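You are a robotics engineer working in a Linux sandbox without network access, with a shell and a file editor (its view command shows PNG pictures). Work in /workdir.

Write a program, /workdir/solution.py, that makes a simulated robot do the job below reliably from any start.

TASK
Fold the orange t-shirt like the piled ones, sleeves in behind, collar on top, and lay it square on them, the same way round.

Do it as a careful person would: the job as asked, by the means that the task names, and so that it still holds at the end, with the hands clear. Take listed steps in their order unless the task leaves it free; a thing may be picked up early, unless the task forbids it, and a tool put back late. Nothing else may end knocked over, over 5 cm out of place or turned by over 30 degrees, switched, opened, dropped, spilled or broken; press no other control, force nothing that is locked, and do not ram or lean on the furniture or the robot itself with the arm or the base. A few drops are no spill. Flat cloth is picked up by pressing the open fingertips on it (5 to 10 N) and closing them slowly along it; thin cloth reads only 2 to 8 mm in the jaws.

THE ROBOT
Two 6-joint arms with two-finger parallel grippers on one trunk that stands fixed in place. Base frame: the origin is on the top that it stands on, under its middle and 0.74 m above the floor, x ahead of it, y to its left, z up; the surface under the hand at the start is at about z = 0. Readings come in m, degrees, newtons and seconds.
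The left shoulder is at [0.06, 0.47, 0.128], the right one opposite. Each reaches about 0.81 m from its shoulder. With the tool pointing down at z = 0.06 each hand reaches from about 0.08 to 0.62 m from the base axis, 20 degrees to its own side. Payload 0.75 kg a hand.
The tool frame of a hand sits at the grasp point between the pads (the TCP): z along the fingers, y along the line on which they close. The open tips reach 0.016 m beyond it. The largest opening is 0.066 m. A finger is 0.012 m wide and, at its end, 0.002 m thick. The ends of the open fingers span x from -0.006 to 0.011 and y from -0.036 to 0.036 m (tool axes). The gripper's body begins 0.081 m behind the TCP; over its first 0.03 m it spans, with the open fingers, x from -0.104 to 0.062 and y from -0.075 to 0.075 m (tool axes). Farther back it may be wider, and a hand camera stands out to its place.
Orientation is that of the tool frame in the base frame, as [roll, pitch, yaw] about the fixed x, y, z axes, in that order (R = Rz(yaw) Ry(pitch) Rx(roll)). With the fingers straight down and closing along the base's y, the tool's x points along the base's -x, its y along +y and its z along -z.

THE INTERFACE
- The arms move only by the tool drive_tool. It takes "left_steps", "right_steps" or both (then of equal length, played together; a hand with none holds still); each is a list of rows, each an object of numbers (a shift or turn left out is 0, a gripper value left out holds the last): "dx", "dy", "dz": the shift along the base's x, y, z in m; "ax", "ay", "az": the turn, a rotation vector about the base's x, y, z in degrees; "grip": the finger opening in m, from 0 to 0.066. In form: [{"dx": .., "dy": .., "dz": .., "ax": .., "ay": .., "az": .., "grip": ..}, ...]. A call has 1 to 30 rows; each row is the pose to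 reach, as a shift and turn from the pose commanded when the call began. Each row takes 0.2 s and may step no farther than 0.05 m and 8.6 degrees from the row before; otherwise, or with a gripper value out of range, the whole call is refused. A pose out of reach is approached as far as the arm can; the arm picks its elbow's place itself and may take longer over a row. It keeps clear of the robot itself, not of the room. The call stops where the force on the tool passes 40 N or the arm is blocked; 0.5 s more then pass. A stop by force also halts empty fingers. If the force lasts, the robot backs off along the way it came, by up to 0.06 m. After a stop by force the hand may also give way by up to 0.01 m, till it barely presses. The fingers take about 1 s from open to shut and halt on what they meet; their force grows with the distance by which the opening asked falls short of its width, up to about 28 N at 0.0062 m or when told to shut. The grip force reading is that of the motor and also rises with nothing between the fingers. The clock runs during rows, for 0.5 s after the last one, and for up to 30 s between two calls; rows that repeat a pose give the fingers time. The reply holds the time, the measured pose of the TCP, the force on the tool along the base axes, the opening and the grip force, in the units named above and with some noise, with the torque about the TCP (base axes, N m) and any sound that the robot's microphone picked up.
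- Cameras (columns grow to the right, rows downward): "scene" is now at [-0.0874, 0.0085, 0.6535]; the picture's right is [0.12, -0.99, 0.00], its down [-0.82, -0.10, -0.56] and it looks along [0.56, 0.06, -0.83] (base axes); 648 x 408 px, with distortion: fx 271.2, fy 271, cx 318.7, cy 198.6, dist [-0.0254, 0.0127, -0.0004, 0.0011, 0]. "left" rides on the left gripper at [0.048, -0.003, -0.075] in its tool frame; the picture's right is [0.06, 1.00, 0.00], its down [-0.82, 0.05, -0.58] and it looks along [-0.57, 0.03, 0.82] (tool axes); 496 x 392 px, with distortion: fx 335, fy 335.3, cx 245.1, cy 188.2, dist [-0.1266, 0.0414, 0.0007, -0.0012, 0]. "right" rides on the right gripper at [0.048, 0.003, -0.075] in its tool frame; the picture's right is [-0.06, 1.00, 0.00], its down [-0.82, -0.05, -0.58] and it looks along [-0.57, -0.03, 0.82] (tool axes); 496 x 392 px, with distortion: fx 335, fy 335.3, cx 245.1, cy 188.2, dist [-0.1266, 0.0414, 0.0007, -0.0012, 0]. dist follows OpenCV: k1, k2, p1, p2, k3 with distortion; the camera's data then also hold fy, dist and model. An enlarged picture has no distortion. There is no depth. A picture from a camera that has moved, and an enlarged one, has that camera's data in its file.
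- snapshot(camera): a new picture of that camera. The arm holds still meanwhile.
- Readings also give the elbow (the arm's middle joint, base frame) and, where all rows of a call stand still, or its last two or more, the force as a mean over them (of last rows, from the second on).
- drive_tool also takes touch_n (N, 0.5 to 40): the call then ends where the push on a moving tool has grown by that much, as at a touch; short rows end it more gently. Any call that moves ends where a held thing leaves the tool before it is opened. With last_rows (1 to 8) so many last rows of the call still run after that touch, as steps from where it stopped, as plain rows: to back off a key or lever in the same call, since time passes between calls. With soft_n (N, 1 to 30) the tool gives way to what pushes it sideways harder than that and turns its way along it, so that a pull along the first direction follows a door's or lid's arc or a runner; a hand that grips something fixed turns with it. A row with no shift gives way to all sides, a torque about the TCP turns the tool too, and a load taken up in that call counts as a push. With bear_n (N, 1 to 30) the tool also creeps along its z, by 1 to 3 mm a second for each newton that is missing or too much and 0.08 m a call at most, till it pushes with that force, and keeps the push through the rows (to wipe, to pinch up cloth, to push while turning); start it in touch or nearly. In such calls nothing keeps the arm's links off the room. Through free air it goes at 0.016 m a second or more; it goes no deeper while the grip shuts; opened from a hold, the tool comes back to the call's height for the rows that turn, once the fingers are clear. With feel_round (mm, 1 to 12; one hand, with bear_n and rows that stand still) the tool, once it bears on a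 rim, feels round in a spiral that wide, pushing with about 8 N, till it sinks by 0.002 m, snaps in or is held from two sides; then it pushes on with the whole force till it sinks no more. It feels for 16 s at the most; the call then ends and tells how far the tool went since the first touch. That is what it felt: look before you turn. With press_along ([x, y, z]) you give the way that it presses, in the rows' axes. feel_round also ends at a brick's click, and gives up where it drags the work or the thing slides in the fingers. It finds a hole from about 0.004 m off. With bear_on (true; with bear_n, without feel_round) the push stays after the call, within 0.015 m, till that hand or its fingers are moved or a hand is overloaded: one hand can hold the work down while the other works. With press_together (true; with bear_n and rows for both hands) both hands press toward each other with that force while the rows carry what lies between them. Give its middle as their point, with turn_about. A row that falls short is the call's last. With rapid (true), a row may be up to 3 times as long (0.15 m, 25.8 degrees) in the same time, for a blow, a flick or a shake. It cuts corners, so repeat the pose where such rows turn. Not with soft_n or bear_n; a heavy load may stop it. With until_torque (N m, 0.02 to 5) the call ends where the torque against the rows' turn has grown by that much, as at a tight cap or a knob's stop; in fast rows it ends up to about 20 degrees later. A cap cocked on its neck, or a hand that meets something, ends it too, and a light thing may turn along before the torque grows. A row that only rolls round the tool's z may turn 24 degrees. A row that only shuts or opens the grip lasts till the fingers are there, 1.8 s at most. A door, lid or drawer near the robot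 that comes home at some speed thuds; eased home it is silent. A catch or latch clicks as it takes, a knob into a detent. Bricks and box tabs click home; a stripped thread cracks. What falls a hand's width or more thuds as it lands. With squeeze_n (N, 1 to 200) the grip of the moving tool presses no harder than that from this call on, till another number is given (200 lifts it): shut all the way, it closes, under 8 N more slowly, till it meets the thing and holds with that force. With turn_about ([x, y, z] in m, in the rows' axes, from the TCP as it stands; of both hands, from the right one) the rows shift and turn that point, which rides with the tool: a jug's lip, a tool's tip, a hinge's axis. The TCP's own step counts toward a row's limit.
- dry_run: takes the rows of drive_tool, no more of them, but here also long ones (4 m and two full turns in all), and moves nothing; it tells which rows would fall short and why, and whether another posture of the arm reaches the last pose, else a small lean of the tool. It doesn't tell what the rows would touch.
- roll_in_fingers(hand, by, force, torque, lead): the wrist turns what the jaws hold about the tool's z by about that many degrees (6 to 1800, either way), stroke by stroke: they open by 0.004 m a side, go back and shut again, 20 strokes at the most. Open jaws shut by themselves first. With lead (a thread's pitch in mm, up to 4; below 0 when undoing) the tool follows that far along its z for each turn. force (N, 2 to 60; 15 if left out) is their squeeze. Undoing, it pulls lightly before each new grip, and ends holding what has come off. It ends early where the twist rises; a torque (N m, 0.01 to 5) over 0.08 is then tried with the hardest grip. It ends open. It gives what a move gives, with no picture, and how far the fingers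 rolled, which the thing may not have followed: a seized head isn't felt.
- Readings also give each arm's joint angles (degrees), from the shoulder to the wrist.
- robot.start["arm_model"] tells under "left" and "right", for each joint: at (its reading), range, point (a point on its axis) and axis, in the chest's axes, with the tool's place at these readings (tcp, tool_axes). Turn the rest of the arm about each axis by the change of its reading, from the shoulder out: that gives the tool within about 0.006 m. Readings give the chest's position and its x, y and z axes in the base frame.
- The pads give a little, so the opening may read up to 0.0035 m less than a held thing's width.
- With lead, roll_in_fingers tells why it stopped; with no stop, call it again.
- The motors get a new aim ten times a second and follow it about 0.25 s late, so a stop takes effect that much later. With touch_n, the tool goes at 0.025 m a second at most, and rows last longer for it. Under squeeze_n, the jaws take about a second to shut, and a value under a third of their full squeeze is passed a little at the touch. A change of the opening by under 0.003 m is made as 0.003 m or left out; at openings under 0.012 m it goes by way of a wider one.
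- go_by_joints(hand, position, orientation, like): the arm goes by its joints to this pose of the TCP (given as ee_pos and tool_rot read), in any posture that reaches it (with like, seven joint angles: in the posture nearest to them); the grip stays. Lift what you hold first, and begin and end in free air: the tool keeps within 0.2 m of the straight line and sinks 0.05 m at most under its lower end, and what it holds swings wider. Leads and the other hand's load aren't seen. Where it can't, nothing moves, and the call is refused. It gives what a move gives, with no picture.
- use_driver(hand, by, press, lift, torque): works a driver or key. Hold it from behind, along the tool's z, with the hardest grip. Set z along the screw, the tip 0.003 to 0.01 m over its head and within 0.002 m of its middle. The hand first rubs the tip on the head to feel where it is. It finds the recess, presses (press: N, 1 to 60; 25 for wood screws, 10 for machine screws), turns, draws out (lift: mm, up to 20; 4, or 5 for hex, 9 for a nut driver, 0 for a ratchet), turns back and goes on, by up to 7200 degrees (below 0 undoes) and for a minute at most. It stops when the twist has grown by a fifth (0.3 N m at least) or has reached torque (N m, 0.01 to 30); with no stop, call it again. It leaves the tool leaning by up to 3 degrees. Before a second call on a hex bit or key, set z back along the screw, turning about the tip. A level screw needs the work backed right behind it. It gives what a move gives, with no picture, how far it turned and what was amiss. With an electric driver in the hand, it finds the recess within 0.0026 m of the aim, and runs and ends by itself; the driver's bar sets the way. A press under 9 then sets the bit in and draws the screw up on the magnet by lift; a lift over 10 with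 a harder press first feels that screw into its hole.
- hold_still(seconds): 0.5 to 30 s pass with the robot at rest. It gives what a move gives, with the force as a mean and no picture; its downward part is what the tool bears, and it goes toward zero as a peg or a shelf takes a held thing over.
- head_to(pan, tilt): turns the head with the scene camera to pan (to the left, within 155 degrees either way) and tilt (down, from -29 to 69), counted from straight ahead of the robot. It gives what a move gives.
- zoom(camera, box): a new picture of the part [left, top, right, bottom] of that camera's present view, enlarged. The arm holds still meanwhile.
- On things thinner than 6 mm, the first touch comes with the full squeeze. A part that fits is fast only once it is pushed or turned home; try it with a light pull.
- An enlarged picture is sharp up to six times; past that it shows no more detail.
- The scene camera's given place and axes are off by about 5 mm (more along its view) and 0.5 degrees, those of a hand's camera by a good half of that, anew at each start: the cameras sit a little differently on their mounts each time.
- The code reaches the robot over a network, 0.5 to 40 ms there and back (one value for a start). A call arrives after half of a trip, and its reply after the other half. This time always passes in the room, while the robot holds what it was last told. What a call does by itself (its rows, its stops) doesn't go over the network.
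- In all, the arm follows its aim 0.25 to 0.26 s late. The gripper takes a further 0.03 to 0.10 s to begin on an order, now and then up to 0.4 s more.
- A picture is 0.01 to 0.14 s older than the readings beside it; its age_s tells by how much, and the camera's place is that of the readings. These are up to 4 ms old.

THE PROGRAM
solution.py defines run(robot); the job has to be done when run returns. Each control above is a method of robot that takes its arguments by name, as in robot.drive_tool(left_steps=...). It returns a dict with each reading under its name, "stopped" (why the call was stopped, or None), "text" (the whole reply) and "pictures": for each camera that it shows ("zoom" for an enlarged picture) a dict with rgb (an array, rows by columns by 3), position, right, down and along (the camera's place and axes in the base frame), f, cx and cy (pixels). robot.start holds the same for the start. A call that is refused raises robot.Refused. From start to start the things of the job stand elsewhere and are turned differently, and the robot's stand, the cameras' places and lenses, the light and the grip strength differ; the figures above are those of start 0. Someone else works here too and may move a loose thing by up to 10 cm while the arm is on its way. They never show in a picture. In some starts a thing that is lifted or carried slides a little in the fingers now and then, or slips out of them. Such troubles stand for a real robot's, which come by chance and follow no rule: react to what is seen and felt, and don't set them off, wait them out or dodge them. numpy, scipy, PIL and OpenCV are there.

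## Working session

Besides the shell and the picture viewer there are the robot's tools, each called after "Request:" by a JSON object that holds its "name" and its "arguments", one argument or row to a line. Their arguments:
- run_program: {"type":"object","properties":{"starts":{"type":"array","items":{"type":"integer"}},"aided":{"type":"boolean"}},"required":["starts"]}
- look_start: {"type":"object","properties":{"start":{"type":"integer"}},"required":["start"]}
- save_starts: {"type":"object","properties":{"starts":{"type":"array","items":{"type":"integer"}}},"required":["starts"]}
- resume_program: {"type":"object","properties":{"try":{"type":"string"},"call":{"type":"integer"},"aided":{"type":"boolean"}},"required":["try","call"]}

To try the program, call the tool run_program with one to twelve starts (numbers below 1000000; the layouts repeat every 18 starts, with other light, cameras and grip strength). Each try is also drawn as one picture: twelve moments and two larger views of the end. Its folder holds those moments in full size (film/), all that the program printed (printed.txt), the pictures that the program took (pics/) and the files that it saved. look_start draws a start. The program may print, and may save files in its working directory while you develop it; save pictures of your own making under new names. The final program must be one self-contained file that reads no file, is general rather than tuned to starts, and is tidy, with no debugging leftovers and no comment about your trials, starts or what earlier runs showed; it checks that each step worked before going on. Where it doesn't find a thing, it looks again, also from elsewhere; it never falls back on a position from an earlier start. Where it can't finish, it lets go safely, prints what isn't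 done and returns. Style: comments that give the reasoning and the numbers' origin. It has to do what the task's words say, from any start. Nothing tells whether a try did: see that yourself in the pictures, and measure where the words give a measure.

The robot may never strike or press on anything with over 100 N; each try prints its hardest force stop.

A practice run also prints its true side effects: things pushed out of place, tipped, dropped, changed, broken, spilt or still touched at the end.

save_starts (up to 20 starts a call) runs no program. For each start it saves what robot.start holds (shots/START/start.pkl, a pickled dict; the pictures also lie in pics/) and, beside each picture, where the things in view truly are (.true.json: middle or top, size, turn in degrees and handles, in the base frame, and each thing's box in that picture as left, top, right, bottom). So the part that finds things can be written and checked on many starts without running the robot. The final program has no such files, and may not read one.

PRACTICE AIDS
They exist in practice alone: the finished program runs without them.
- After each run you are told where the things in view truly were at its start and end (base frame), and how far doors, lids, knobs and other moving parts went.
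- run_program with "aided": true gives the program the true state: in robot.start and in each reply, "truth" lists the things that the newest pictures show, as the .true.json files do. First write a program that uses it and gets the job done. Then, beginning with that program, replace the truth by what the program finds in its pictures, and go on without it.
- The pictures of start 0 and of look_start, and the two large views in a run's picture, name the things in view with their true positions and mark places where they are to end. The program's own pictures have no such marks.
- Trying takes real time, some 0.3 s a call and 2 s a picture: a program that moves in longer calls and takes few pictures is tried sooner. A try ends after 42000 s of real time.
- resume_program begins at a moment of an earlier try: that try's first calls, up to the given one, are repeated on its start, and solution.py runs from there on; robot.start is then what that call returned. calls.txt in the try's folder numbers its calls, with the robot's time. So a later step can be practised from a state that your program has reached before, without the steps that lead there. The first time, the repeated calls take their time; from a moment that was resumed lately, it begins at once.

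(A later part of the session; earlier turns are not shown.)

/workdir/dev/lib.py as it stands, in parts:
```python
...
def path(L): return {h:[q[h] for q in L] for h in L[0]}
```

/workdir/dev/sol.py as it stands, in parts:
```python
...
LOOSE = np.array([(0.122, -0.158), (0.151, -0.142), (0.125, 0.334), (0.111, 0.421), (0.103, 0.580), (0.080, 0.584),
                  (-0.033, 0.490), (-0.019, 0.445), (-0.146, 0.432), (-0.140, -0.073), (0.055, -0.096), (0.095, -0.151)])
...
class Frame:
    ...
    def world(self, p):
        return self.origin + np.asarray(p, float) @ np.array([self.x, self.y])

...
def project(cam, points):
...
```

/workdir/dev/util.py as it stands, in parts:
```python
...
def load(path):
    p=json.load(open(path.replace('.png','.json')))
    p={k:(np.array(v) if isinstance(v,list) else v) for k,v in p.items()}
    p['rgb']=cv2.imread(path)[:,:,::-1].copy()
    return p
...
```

```bash
cd /workdir; cat dev/util.py; ls runs/00[3-6]*/pics/*zoom.png | head -20; cat > dev/loosev.py <<'E'
import sys,glob; sys.path.insert(0,'/workdir/dev')
from util import *
import sol
from sol import *
def view(cam,frame,z=0.008,x=(-0.06,0.2),y=(-0.2,0.12),res=0.0005):
    X,Y=np.meshgrid(np.arange(x[1],x[0],-res),np.arange(y[1],y[0],-res),indexing='ij')
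    w=frame.world(np.stack([X,Y],-1)); uv=project(cam,np.concatenate([w,np.full(X.shape+(1,),z)],-1))
    im=cv2.remap(cam['rgb'],uv[...,0],uv[...,1],cv2.INTER_CUBIC)[...,::-1].copy()
    g=cv2.cvtColor(im,cv2.COLOR_BGR2LAB); g[...,0]=cv2.createCLAHE(4,(4,4)).apply(g[...,0]); im=cv2.cvtColor(g,cv2.COLOR_LAB2BGR)
    px=lambda p:(int((y[1]-p[1])/res),int((x[1]-p[0])/res))
    for a in np.arange(-0.2,0.21,0.05):
        for b in np.arange(-0.2,0.21,0.05): cv2.circle(im,px((a,b)),2,(255,0,0),-1)
    cv2.circle(im,px((0,0)),5,(255,0,0),1)
    cv2.polylines(im,[np.array([px(p) for p in LOOSE])],True,(0,255,0),1)
    return im
ims=[]
for r in ('011_start9','011_start6','011_start4'):
    L=[l for l in open(f'runs/{r}/log.txt') if l.startswith('loose')][0]
    import re; v=[float(x) for x in re.findall(r'-?\d+\.?\d*',L)]; fr=Frame(v[:2],v[2])
    a=[view(load(f'runs/{r}/pics/000_right.png'),fr)]
    a.append(view(load(sorted(glob.glob(f'runs/{r}/pics/*_scene.png'))[2]),fr))
    ims.append(np.vstack(a))
cv2.imwrite('view/a.png',np.hstack(ims))
E
python dev/loosev.py
```

```text
import cv2,numpy as np,json,pickle
def load(path):
    p=json.load(open(path.replace('.png','.json')))
    p={k:(np.array(v) if isinstance(v,list) else v) for k,v in p.items()}
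    p['rgb']=cv2.imread(path)[:,:,::-1].copy()
    return p
def project(p,P):
    d=np.asarray(P,float)-p['position']
    z=d@p['along']; z=np.where(z>1e-3,z,np.nan)
    x=d@p['right']/z; y=d@p['down']/z
    if 'dist' in p:
        k1,k2,p1,p2,k3=p['dist']; r=x*x+y*y; s=1+k1*r+k2*r*r+k3*r**3
        x,y=x*s+2*p1*x*y+p2*(r+2*x*x), y*s+p1*(r+2*y*y)+2*p2*x*y
    return np.stack([p['f']*x+p['cx'],p.get('fy',p['f'])*y+p['cy']],-1)
def top(p,z=0,x=(-0.2,0.9),y=(-1.0,0.8),res=0.0015,grid=True):
    xs=np.arange(x[1],x[0],-res); ys=np.arange(y[1],y[0],-res)
    X,Y=np.meshgrid(xs,ys,indexing='ij')
    uv=np.nan_to_num(project(p,np.stack([X,Y,np.full_like(X,z)],-1)),nan=-10).astype(np.float32)
    im=cv2.remap(p['rgb'],uv[...,0],uv[...,1],cv2.INTER_CUBIC)[:,:,::-1].copy()
    if grid:
        o=im.copy()
        for gx in np.arange(np.ceil(x[0]*10)/10,x[1],0.1):
            r=int(round((x[1]-gx)/res)); cv2.line(o,(0,r),(im.shape[1],r),(255,0,0),1); cv2.putText(im,f'{gx:.1f}',(2,r-2),0,0.4,(255,0,0),1); cv2.putText(o,f'{gx:.1f}',(2,r-2),0,0.4,(255,0,0),1)
        for gy in np.arange(np.ceil(y[0]*10)/10,y[1],0.1):
            c=int(round((y[1]-gy)/res)); cv2.line(o,(c,0),(c,im.shape[0]),(255,0,0),1); cv2.putText(im,f'{gy:.1f}',(c+2,12),0,0.4,(255,0,0),1); cv2.putText(o,f'{gy:.1f}',(c+2,12),0,0.4,(255,0,0),1)
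        im=cv2.addWeighted(im,0.75,o,0.25,0)
    return im
runs/003_start0/pics/004_zoom.png
runs/003_start0/pics/005_zoom.png
runs/003_start0/pics/006_zoom.png
runs/003_start0/pics/009_zoom.png
runs/004_start0/pics/019_zoom.png
runs/004_start0/pics/022_zoom.png
runs/005_start1/pics/013_zoom.png
runs/005_start1/pics/015_zoom.png
runs/005_start14/pics/020_zoom.png
runs/005_start17/pics/015_zoom.png
runs/005_start6/pics/012_zoom.png
runs/005_start6/pics/033_zoom.png
runs/005_start9/pics/011_zoom.png
runs/005_start9/pics/017_zoom.png
runs/005_start9/pics/019_zoom.png
runs/006_start1/pics/008_zoom.png
runs/006_start1/pics/019_zoom.png
runs/006_start1/pics/038_zoom.png
runs/006_start13/pics/008_zoom.png
runs/006_start13/pics/019_zoom.png
```

View /workdir/view/a.png

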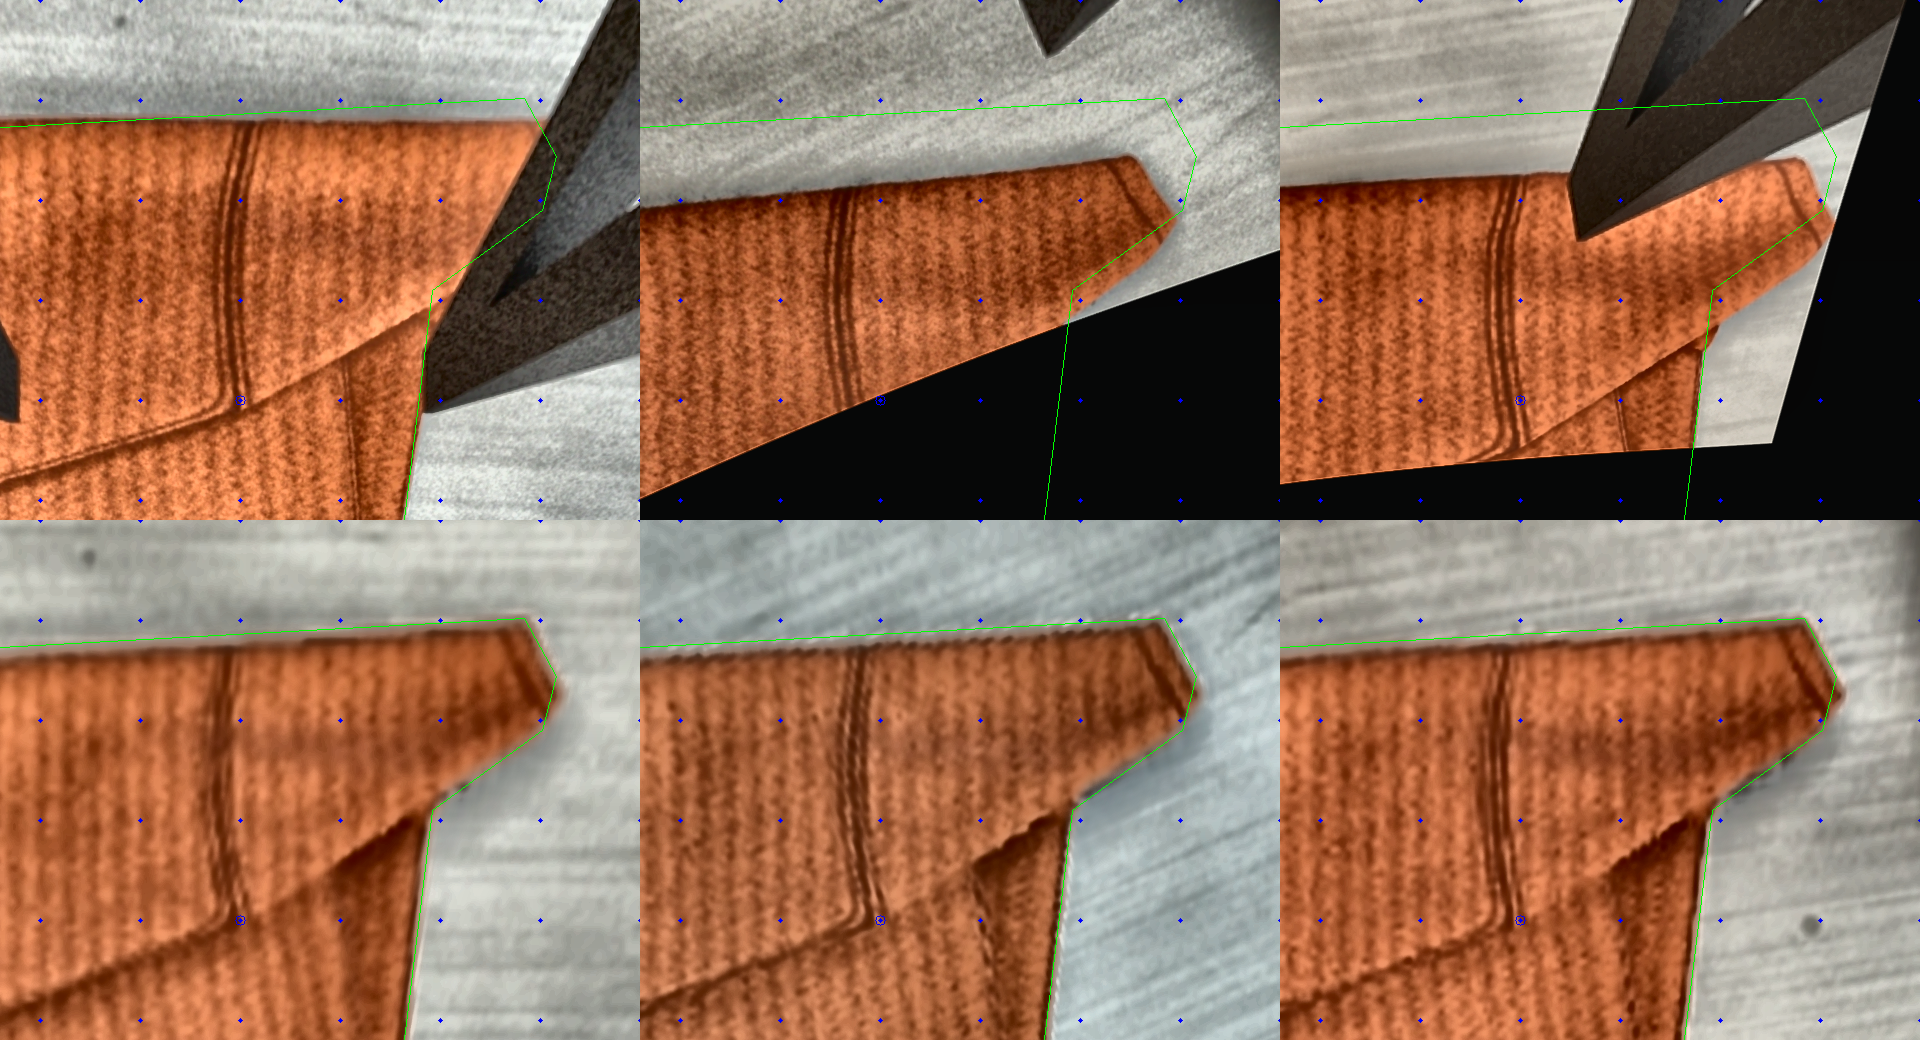

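```bash
cd /workdir; ls; ls dev; wc -l dev/sol.py; cat dev/wrap_010.py; cat dev/rig.py
```

```text
dev
pics
runs
shots
solution.py
start0
view
__pycache__
after.py
grid.py
lib.py
loosev.py
mock.py
mont.py
piles.py
rig.py
seg0.py
seg1.py
sheet.py
sol.py
sol_007.py
sol_008.py
sol_009.py
sol_010.py
t1.py
t2.py
tops.py
util.py
wrap_010.py
673 dev/sol.py
import sys; sys.path.insert(0,'/workdir/dev')
import rig, sol, traceback, numpy as np
from sol import *
V={0:dict(),
   1:dict(pinch_bear=False,sweep=0.04),
   2:dict(pinch_bear=False,deep=0.03,short=0.008),
   3:dict(pinch_bear=False,deep=0.05,short=0.025),
   4:dict(deep=0.03,short=0.008,sweep=0.035,flip=0.1),
   6:dict(pinch_bear=False,flip=0.1,hem_deep=0.016),
   7:dict(flip=0.145,sweep=0.05,deep=0.05,short=0.02),
   8:dict(pinch_bear=False,press=9,stop=0.18),
   9:dict(pinch_bear=False,hem_deep=0.026,span=0.61),
   10:dict(span=0.61,press=9,sweep=0.04),
   11:dict(stop=0.18,deep=0.035,short=0.005),
   17:dict(pinch_bear=False,flip=0.145)}
def run(robot):
    n=rig.start_no(); sol.note=rig.log; sol.P.update(V.get(n,{})); rig.log(sol.P)
    spy=rig.Spy(robot); job=sol.Job(spy)
    try:
        job.park(); job.find_pile()
        job.first_side(); job.second_side(job.sleeve()); job.line_up(); job.halve(); job.aside(); job.fetch(); job.place(); job.restore()
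    except Exception:
        rig.log(traceback.format_exc()); job.picture()
import sys,os,time,traceback,numpy as np
sys.path.insert(0,'/workdir/dev')
def log(*a):
    with open('log.txt','a') as f: print(*a,file=f)
def start_no(): return int(os.getcwd().split('start')[-1].split('_')[0])
class Spy:
    """logs every call"""
    def __init__(s,r): s._r=r; s.start=r.start; s.Refused=r.Refused; s.t0=time.time(); s.n=0; s.truth={}; s.piles=''
    def __getattr__(s,name):
        f=getattr(s._r,name)
        def g(**k):
            r=f(**k); s.n+=1
            for t in r.get('truth',[]): s.truth.setdefault(t['name'],t)
            if r.get('truth'): s.piles=[(t['centre'],t['yaw']+90) for t in r['truth'] if 'folded' in t['name']]
            who=[fr.name for fr in traceback.extract_stack()[-6:-1] if fr.name not in('drive','follow','still','run','<dictcomp>','<module>','picture')][-2:]
            if name=='drive_tool':
                hs=[h for h in('left','right') if h+'_steps' in k]
                log(f"{s.n:3d} {'.'.join(who):22s} t={r['t']} ({time.time()-s.t0:.0f}s)",' | '.join(f"{h[0].upper()} {np.round(np.array(r[h+'_ee_pos'])*1000).astype(int)} Fz {r[h+'_wrist_force'][2]} w {r[h+'_width']*1000:.1f}/{r[h+'_gripper_force']:.0f}" for h in hs),r['stopped'] or '')
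                extra=[l for l in r['text'].split('\n') if l and not l.startswith(('t:','left_','right_','chest','head','stopped')) and 'joints allow' not in l]
                if extra: log('      >',' '.join(extra)[:260])
            elif name in('snapshot','zoom'): log(f"{s.n:3d}   [{k['camera'] if name=='snapshot' else 'zoom'}]")
            return r
        return g
```

```bash
cd /workdir; sed -n 1,420p dev/sol.py
```

```text
import cv2
import numpy as np
from scipy import ndimage, optimize
from scipy.spatial.transform import Rotation, Slerp

HANDS = ('left', 'right')
UP = np.array([0.0, 0.0, 1.0])
TIP = 0.016
WRIST = 0.2
REACH = 0.575
LINK = 0.303

P = dict(pinch_n=2.0, pinch_w=0.04, pinch_bear=True, stop=0.14, far_u=0.31, apex=0.38, back=0.19, span=0.60, lean=10,
         flip=0.125, top_pull=1.05, hem_deep=0.02, short=0.015, deep=0.04, sweep=0.0, press=6)

LOOSE = np.array([(0.122, -0.158), (0.151, -0.142), (0.125, 0.334), (0.111, 0.421), (0.103, 0.580), (0.080, 0.584),
                  (-0.033, 0.490), (-0.019, 0.445), (-0.146, 0.432), (-0.140, -0.073), (0.055, -0.096), (0.095, -0.151)])

PILED = np.array([(0.163, 0.084), (0.146, 0.102), (0.142, 0.13), (0.132, 0.137), (-0.182, 0.134), (-0.182, -0.138), (0.135, -0.141),
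                  (0.145, -0.133), (0.149, -0.08), (0.165, -0.063), (0.152, -0.03), (0.148, 0.01), (0.151, 0.05)])
PILE_HALF = np.array([0.186, 0.143])
PILE_TOP = 0.039


class Failed(Exception):
    pass


def note(*a):
    print(*a)


def unit(angle):
    return np.array([np.cos(np.radians(angle)), np.sin(np.radians(angle))])


def azimuth(v):
    return float(np.degrees(np.arctan2(v[1], v[0])))


def wrap(angle):
    return (angle + 180.0) % 360.0 - 180.0


def at(xy, z):
    return np.array([xy[0], xy[1], z])


class Frame:
    def __init__(self, origin, angle):
        self.origin, self.angle = np.array(origin[:2], float), float(angle)
        self.x, self.y = unit(angle), unit(angle + 90)

    def world(self, p):
        return self.origin + np.asarray(p, float) @ np.array([self.x, self.y])

    def local(self, p):
        return (np.asarray(p, float)[..., :2] - self.origin) @ np.array([self.x, self.y]).T

    def __repr__(self):
        return f'Frame({np.round(self.origin, 3)}, {self.angle:.1f})'


# ---------------------------------------------------------------- seeing

def project(cam, points):
    d = points - cam['position']
    depth = d @ cam['along']
    depth = np.where(depth > 0.01, depth, np.nan)
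    x, y = d @ cam['right'] / depth, d @ cam['down'] / depth
    r2 = x * x + y * y
    if 'dist' in cam:
        k1, k2, p1, p2, k3 = cam['dist']
        s = np.where(r2 < 3.0, 1 + k1 * r2 + k2 * r2 ** 2 + k3 * r2 ** 3, np.nan)
        x, y = x * s + 2 * p1 * x * y + p2 * (r2 + 2 * x * x), y * s + p1 * (r2 + 2 * y * y) + 2 * p2 * x * y
    uv = np.stack([cam['f'] * x + cam['cx'], cam.get('fy', cam['f']) * y + cam['cy']], -1)
    return np.nan_to_num(uv, nan=-100.0).astype(np.float32)


class Plan:
    def __init__(self, cam, z, low=(-0.05, -1.0), high=(0.8, 0.9), step=0.002):
        self.low, self.step, self.eye = np.array(low, float), step, np.array(cam['position'][:2])
        x, y = np.meshgrid(np.arange(low[0], high[0], step), np.arange(low[1], high[1], step), indexing='ij')
        self.xy = np.stack([x, y], -1)
        uv = project(cam, np.stack([x, y, np.full_like(x, z)], -1))
        smooth = cv2.GaussianBlur(cam['rgb'].astype(np.float32), (0, 0), 0.8)
        self.rgb = cv2.remap(smooth, uv[..., 0], uv[..., 1], cv2.INTER_LINEAR)
        log = np.log(self.rgb + 8)
        self.orange = log[..., 0] - 1.5 * log[..., 1] + 0.5 * log[..., 2]
        self.bright = self.rgb.max(-1) / np.percentile(smooth.max(-1), 90)
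        self.seen = self.bright > 0.42
        self.cloth = self.seen & (self.orange > 0.12)

    def index(self, p):
        i = np.rint((np.asarray(p) - self.low) / self.step).astype(int)
        return tuple(np.clip(i[..., k], 0, self.seen.shape[k] - 1) for k in (0, 1))

    def blobs(self):
        labels, count = ndimage.label(ndimage.binary_opening(self.cloth, iterations=1))
        areas = np.bincount(labels.ravel()) * self.step ** 2
        return [ndimage.binary_fill_holes(labels == k) for k in range(1, count + 1) if areas[k] > 0.02]

    def rim(self, mask, averted=False):
        hidden = ndimage.binary_dilation(ndimage.binary_opening(~self.seen & ~mask, iterations=3), iterations=4)
        rim = mask & ~ndimage.binary_erosion(mask) & ~hidden
        if averted:
            inward = np.stack(np.gradient(ndimage.gaussian_filter(mask.astype(float), 4)), -1)
            rim &= (inward * (self.xy - self.eye)).sum(-1) < 0
        return self.xy[rim]

    def edge(self, p, out, inside=0.04, outside=0.05, mask=None):
        mask = self.cloth if mask is None else mask
        t = np.arange(outside, -inside, -0.001)
        found = []
        for side in (-0.004, 0.0, 0.004):
            i = self.index(p + side * np.array([-out[1], out[0]]) + t[:, None] * out)
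            on, bare = mask[i], self.seen[i] & ~mask[i]
            starts = [k for k in range(8, len(t) - 5) if on[k:k + 5].all() and not on[k - 1]]
            if starts and bare[starts[0] - 8:starts[0]].sum() >= 3:
                found.append(t[starts[0]])
        return float(np.median(found)) if len(found) >= 2 else None


def outline_distance(polygon, points):
    a, b = polygon, np.roll(polygon, -1, 0)
    d = points[:, None] - a
    t = np.clip((d * (b - a)).sum(-1) / ((b - a) ** 2).sum(-1), 0, 1)
    return np.linalg.norm(d - t[..., None] * (b - a), axis=-1).min(1)


def fit_outline(polygon, rim, angles, centre=None):
    rim = rim[::max(1, len(rim) // 300)]
    centre = (rim.max(0) + rim.min(0)) / 2 if centre is None else centre
    best = None
    for angle in angles:
        origin = centre - Frame((0, 0), angle).world((polygon.max(0) + polygon.min(0)) / 2)
        fit = optimize.least_squares(lambda q: outline_distance(polygon, Frame(q, q[2] * 100).local(rim)),
                                     [*origin, angle / 100], loss='soft_l1', f_scale=0.004, max_nfev=40)
        if best is None or fit.cost < best.cost:
            best = fit
    return Frame(best.x, wrap(best.x[2] * 100)), float(np.mean(best.fun < 0.012))


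def fit_line(t, value):
    keep = np.ones(len(t), bool)
    for _ in range(4):
        line = np.polyfit(t[keep], value[keep], 1)
        error = np.abs(np.polyval(line, t) - value)
        keep = error <= max(0.004, np.percentile(error, 70))
    return line


class Shape:
    """A flat shirt; its frame's y points to the collar."""

    def __init__(self, plan, mask, collar_about, straight=1.0):
        self.plan, self.mask, self.straight = plan, mask, straight
        self.points = plan.xy[mask]
        box = cv2.minAreaRect((self.points * 1000).astype(np.float32))
        angle = collar_about - 90 + ((box[2] - collar_about + 45) % 90 - 45)
        self.frame = Frame(self.points.mean(0), angle)
        for _ in range(2):
            self.measure()
            self.frame = Frame(self.frame.origin, self.frame.angle - np.degrees(np.arctan((self.low[0] + self.high[0]) / 2)))
        self.measure()

    def profile(self, axis):
        q = self.frame.local(self.points)
        cell = np.rint(q[:, axis] / 0.004).astype(int)
        cells = np.unique(cell)
        return cells * 0.004, ndimage.minimum(q[:, 1 - axis], cell, cells), ndimage.maximum(q[:, 1 - axis], cell, cells)

    def measure(self):
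        y, low, high = self.profile(1)
        body = (y > y[0] + 0.04) & (y < y[-1] - 0.08)
        part = body & (y < y[0] + self.straight)
        self.low, self.high = fit_line(y[body], low[body]), fit_line(y[part], high[part])
        x, foot, head = self.profile(0)
        self.foot = float(np.median(foot))
        self.area = len(self.points) * self.plan.step ** 2
        # collar tips
        gap = int(round(0.154 / 0.004))
        peak = ndimage.maximum_filter1d(head, 5)
        if len(x) <= gap + 2:
            raise Failed('no collar')
        score = [peak[k] + peak[k + gap] - np.median(head[k + 8:k + gap - 8]) for k in range(len(x) - gap)]
        k = int(np.argmax(ndimage.uniform_filter1d(np.array(score), 5, mode='nearest')))
        self.collar = np.array([(x[k] + x[k + gap]) / 2, (peak[k] + peak[k + gap]) / 2])
        self.notch = float(self.collar[1] - np.median(head[k + 8:k + gap - 8]))
        self.length = self.collar[1] - self.foot

    def side(self, sign, y):
        return float(np.polyval(self.high if sign > 0 else self.low, y))

    def width(self, y):
        return self.side(1, y) - self.side(-1, y)

    def outward(self, sign):
        slope = (self.high if sign > 0 else self.low)[0]
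        return sign * unit(self.frame.angle - np.degrees(np.arctan(slope)))

    def edge_point(self, sign, y):
        p = self.frame.world((self.side(sign, y), y))
        out = self.outward(sign)
        return p + (self.plan.edge(p, out, mask=self.mask) or 0.0) * out

    def end(self, sign, head):
        y = self.collar[1] - 0.03 if head else self.foot
        along = self.frame.y if head else -self.frame.y
        p = self.edge_point(sign, y - 0.03 if head else y + 0.03) - 0.024 * self.outward(sign)
        return self.frame.local(p + (self.plan.edge(p, along, 0.04, 0.1, self.mask) or 0.03) * along)[1]

    def __repr__(self):
        c = self.collar
        return (f'Shape {self.frame} length {self.length:.3f} widths {self.width(c[1] - 0.06):.3f} {self.width(self.foot + 0.02):.3f} '
                f'collar->low {c[0] - self.side(-1, c[1] - 0.06):.3f} ->high {self.side(1, c[1] - 0.06) - c[0]:.3f} notch {self.notch:.3f} area {self.area:.3f}')


# ---------------------------------------------------------------- moving

def pointing(yaw, tilt=0.0, toward=0.0):
    down = Rotation.from_euler('z', yaw, degrees=True) * Rotation.from_euler('y', 180, degrees=True)
    return Rotation.from_rotvec(np.radians(tilt) * at(unit(toward - 90), 0)) * down


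class Arms:
    def __init__(self, robot):
        self.robot, self.last = robot, robot.start
        chest = np.array(robot.start['chest position'])
        self.shoulder = {h: chest + robot.start['arm_model'][h]['point'][1] for h in HANDS}

    def pos(self, hand):
        return np.array(self.last[hand + '_ee_pos'], float)

    def rot(self, hand):
        return Rotation.from_euler('xyz', self.last[hand + '_tool_rot'], degrees=True)

    def width(self, hand):
        return self.last[hand + '_width']

    def push(self, hand):
        return self.last[hand + '_wrist_force'][2]

    def tip(self, hand):
        return self.pos(hand) + self.rot(hand).apply(TIP * UP)

    def strain(self, hand, tip, rot):
        along = rot.apply(UP)
        wrist = tip - (WRIST + TIP) * along - self.shoulder[hand]
        far = np.linalg.norm(wrist)
        slope = np.arctan2(wrist[2], np.hypot(*wrist[:2])) - np.arccos(min(1.0, far / (2 * LINK)))
        forearm = at(np.cos(slope) * unit(azimuth(wrist)), np.sin(slope))
        bend = np.degrees(np.arccos(np.clip(forearm @ along, -1, 1)))
        return max(0.0, far - REACH) * 1000 + max(0.0, bend - 116) + max(0.0, 22 - bend)

    def pose(self, hand, tip, yaw, toward=None, tilt=0.0, most=100):
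        if toward is None:
            toward = azimuth(tip - self.shoulder[hand])
        lean = min(range(-30, most + 1, 2), key=lambda a: 5 * self.strain(hand, tip, pointing(yaw, a, toward)) + abs(a - tilt))
        rot = pointing(yaw, lean, toward)
        return tip - rot.apply(TIP * UP), rot

    def touching(self, hand, xy, yaw):
        radial = azimuth(xy - self.shoulder[hand][:2])
        toward = yaw if abs(wrap(radial - yaw)) < 90 else yaw + 180
        rot = self.pose(hand, at(xy, 0.04), yaw, toward, most=52)[1]
        if self.strain(hand, at(xy, 0.04), rot) > 15:
            raise Failed('out of reach')
        return rot

    def drive(self, rows, **options):
        self.last = self.robot.drive_tool(**{h + '_steps': r for h, r in rows.items()}, **options)
        return self.last['stopped']

    def still(self, hands, rows, **options):
        return self.drive({h: rows for h in hands}, **options)

    def follow(self, path, speed=0.2, grip=None, **options):
        hands = list(path[0])
        now = {h: (self.pos(h), self.rot(h)) for h in hands}
        poses = [now]
        for stop in path:
            stop = {h: (stop[h][0], now[h][1] if stop[h][1] is None else stop[h][1]) for h in hands}
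            count = max(max(np.linalg.norm(stop[h][0] - now[h][0]) / (0.2 * speed),
                            np.degrees((stop[h][1] * now[h][1].inv()).magnitude()) / 8.0) for h in hands)
            turn = {h: Slerp([0, 1], Rotation.concatenate([now[h][1], stop[h][1]])) for h in hands}
            for f in np.linspace(0, 1, max(1, int(np.ceil(count))) + 1)[1:]:
                poses.append({h: (now[h][0] + f * (stop[h][0] - now[h][0]), turn[h](f)) for h in hands})
            now = stop
        for first in range(0, len(poses) - 1, 30):
            rows = {h: [] for h in hands}
            for h in hands:
                p0, r0 = poses[first][h]
                for pose in poses[first + 1:first + 31]:
                    values = (*(pose[h][0] - p0), *(pose[h][1] * r0.inv()).as_rotvec(degrees=True))
                    rows[h].append(dict(zip(('dx', 'dy', 'dz', 'ax', 'ay', 'az'), map(float, values))))
                    if grip is not None:
                        rows[h][-1]['grip'] = grip
            if self.drive(rows, **options):
                return self.last['stopped']
        return None

    def shifted(self, hands, shift):
        return {h: (self.pos(h) + shift, None) for h in hands}


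# ---------------------------------------------------------------- the job

class Grip:
    def __init__(self, point, out, end=None, margin=0.018, deep=0.026):
        self.point, self.out, self.end, self.margin, self.deep = np.array(point), out, end, margin, deep


class Job:
    def __init__(self, robot):
        self.robot, self.arms = robot, Arms(robot)
        self.pile = None
        self.home = None

    def picture(self, camera='scene'):
        return self.robot.snapshot(camera=camera)['pictures'][camera]

    def park(self, hands=HANDS):
        arms = self.arms
        rise = {h: (at(arms.pos(h), max(arms.pos(h)[2], 0.12)), None) for h in hands}
        away = {}
        for h in hands:
            side = 1 if h == 'left' else -1
            away[h] = (np.array([0.24, side * 0.56, 0.3]), pointing(0))
        arms.follow([rise, away], speed=0.24)

    def shirt(self, z=0.006):
        plan = Plan(self.picture(), z)
        blobs = [b for b in plan.blobs() if np.linalg.norm(plan.xy[b].mean(0) - self.pile.origin) > 0.2]
        if not blobs:
            raise Failed('no shirt')
        return plan, max(blobs, key=np.sum)

    def loose_shirt(self):
        plan, mask = self.shirt()
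        frame, share = fit_outline(LOOSE, plan.rim(mask), range(-60, 61, 30))
        note('loose', frame, share)
        if share < 0.7:
            raise Failed('loose shirt not recognised')
        return frame

    def shape(self, collar_about, z=0.006, straight=1.0):
        shape = Shape(*self.shirt(z), collar_about, straight)
        note(shape)
        return shape

    def tcp(self, xy, z, rot):
        return at(xy, z) - rot.apply(TIP * UP), rot

    def bear(self, hands, force, rows=5):
        arms = self.arms
        for _ in range(4):
            arms.still(hands, [{}] * rows, bear_n=force, press_along=[0, 0, -1])
            if all(0.5 * force < arms.push(h) < force + 4 for h in hands):
                return
            rows = 3

    def slide(self, now, goal, spots, yaw, top=0.012, spread=0.0):
        arms = self.arms
        poses = lambda z: {h: arms.pose(h, at(now.world(spots[h]), z), yaw) for h in spots}
        arms.follow([poses(top + 0.045)], speed=0.24, grip=0.012)
        arms.follow([poses(top)])
        self.bear(spots, 3)
        held = {h: now.local(arms.tip(h)) for h in spots}
        apart = {h: spread / 2 * unit(azimuth(held[h] - np.mean(list(held.values()), 0))) for h in spots}
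        turn = wrap(goal.angle - now.angle)
        path = []
        for f in (0.25, 0.5, 0.75, 1):
            frame = Frame(now.origin + f * (goal.origin - now.origin), now.angle + f * turn)
            path.append({h: arms.pose(h, at(frame.world(held[h] + min(1, 2 * f) * apart[h]), arms.tip(h)[2]), yaw + f * turn) for h in spots})
        arms.follow(path, speed=0.15, bear_n=3, press_along=[0, 0, -1])
        self.park()

    def aim(self, hand, grip):
        plan = Plan(self.picture(hand), 0.006, grip.point - 0.1, grip.point + 0.1, 0.001)
        point = grip.point
        back = 0.0 if grip.end is None else 0.012 * grip.end
        across = plan.edge(point - back, grip.out, 0.035, 0.04)
        if across is not None:
            point = point + across * grip.out
        along = None
        if grip.end is not None:
            along = plan.edge(point - (grip.deep - 0.008) * grip.out, grip.end, 0.02, 0.06)
            if along is not None:
                point = point + (along - grip.margin) * grip.end
        note('  aim', hand, across, along)
        return point

    def grasp(self, grips, yaws, force=5):
        arms = self.arms
        opening = min(0.064, max(g.deep for g in grips.values()) + 0.018)
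        spot = lambda h, p: p + (opening / 2 - grips[h].deep) * grips[h].out
        rot = {h: arms.touching(h, spot(h, g.point), yaws[h]) for h, g in grips.items()}
        view = {h: self.viewing(spot(h, g.point), 0.04, rot[h]) for h, g in grips.items()}
        arms.follow([{h: self.tcp(view[h], 0.08, rot[h]) for h in grips},
                     {h: self.tcp(view[h], 0.04, rot[h]) for h in grips}], speed=0.24, grip=opening)
        points = {h: self.aim(h, g) for h, g in grips.items()}
        arms.follow([{h: self.tcp(spot(h, points[h]), 0.03, rot[h]) for h in grips}], speed=0.1)
        arms.follow([{h: self.tcp(spot(h, points[h]), 0.004, rot[h]) for h in grips}], speed=0.1)
        self.bear(grips, force, 4)
        arms.still(grips, [{'grip': 0.0}], bear_n=force, press_along=[0, 0, -1])
        for h in grips:
            self.picture(h)
        if any(arms.width(h) < 0.0008 for h in grips):
            raise Failed('missed')

    def viewing(self, xy, z, rot):
        """Where the fingertips stand, at height z, for the hand's camera to have xy between them in its picture."""
        eye, ray = rot.apply([0.048, 0, -0.075 - TIP]), rot.apply([-0.45, 0, 0.89])
        ahead = (eye - ray * (z + eye[2]) / ray[2])[:2]
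        return xy - ahead * min(1.0, 0.05 / max(np.linalg.norm(ahead), 1e-6))

    def carry(self, path, speed=0.2):
        if self.arms.follow(path, speed=speed):
            raise Failed(self.arms.last['stopped'])
```

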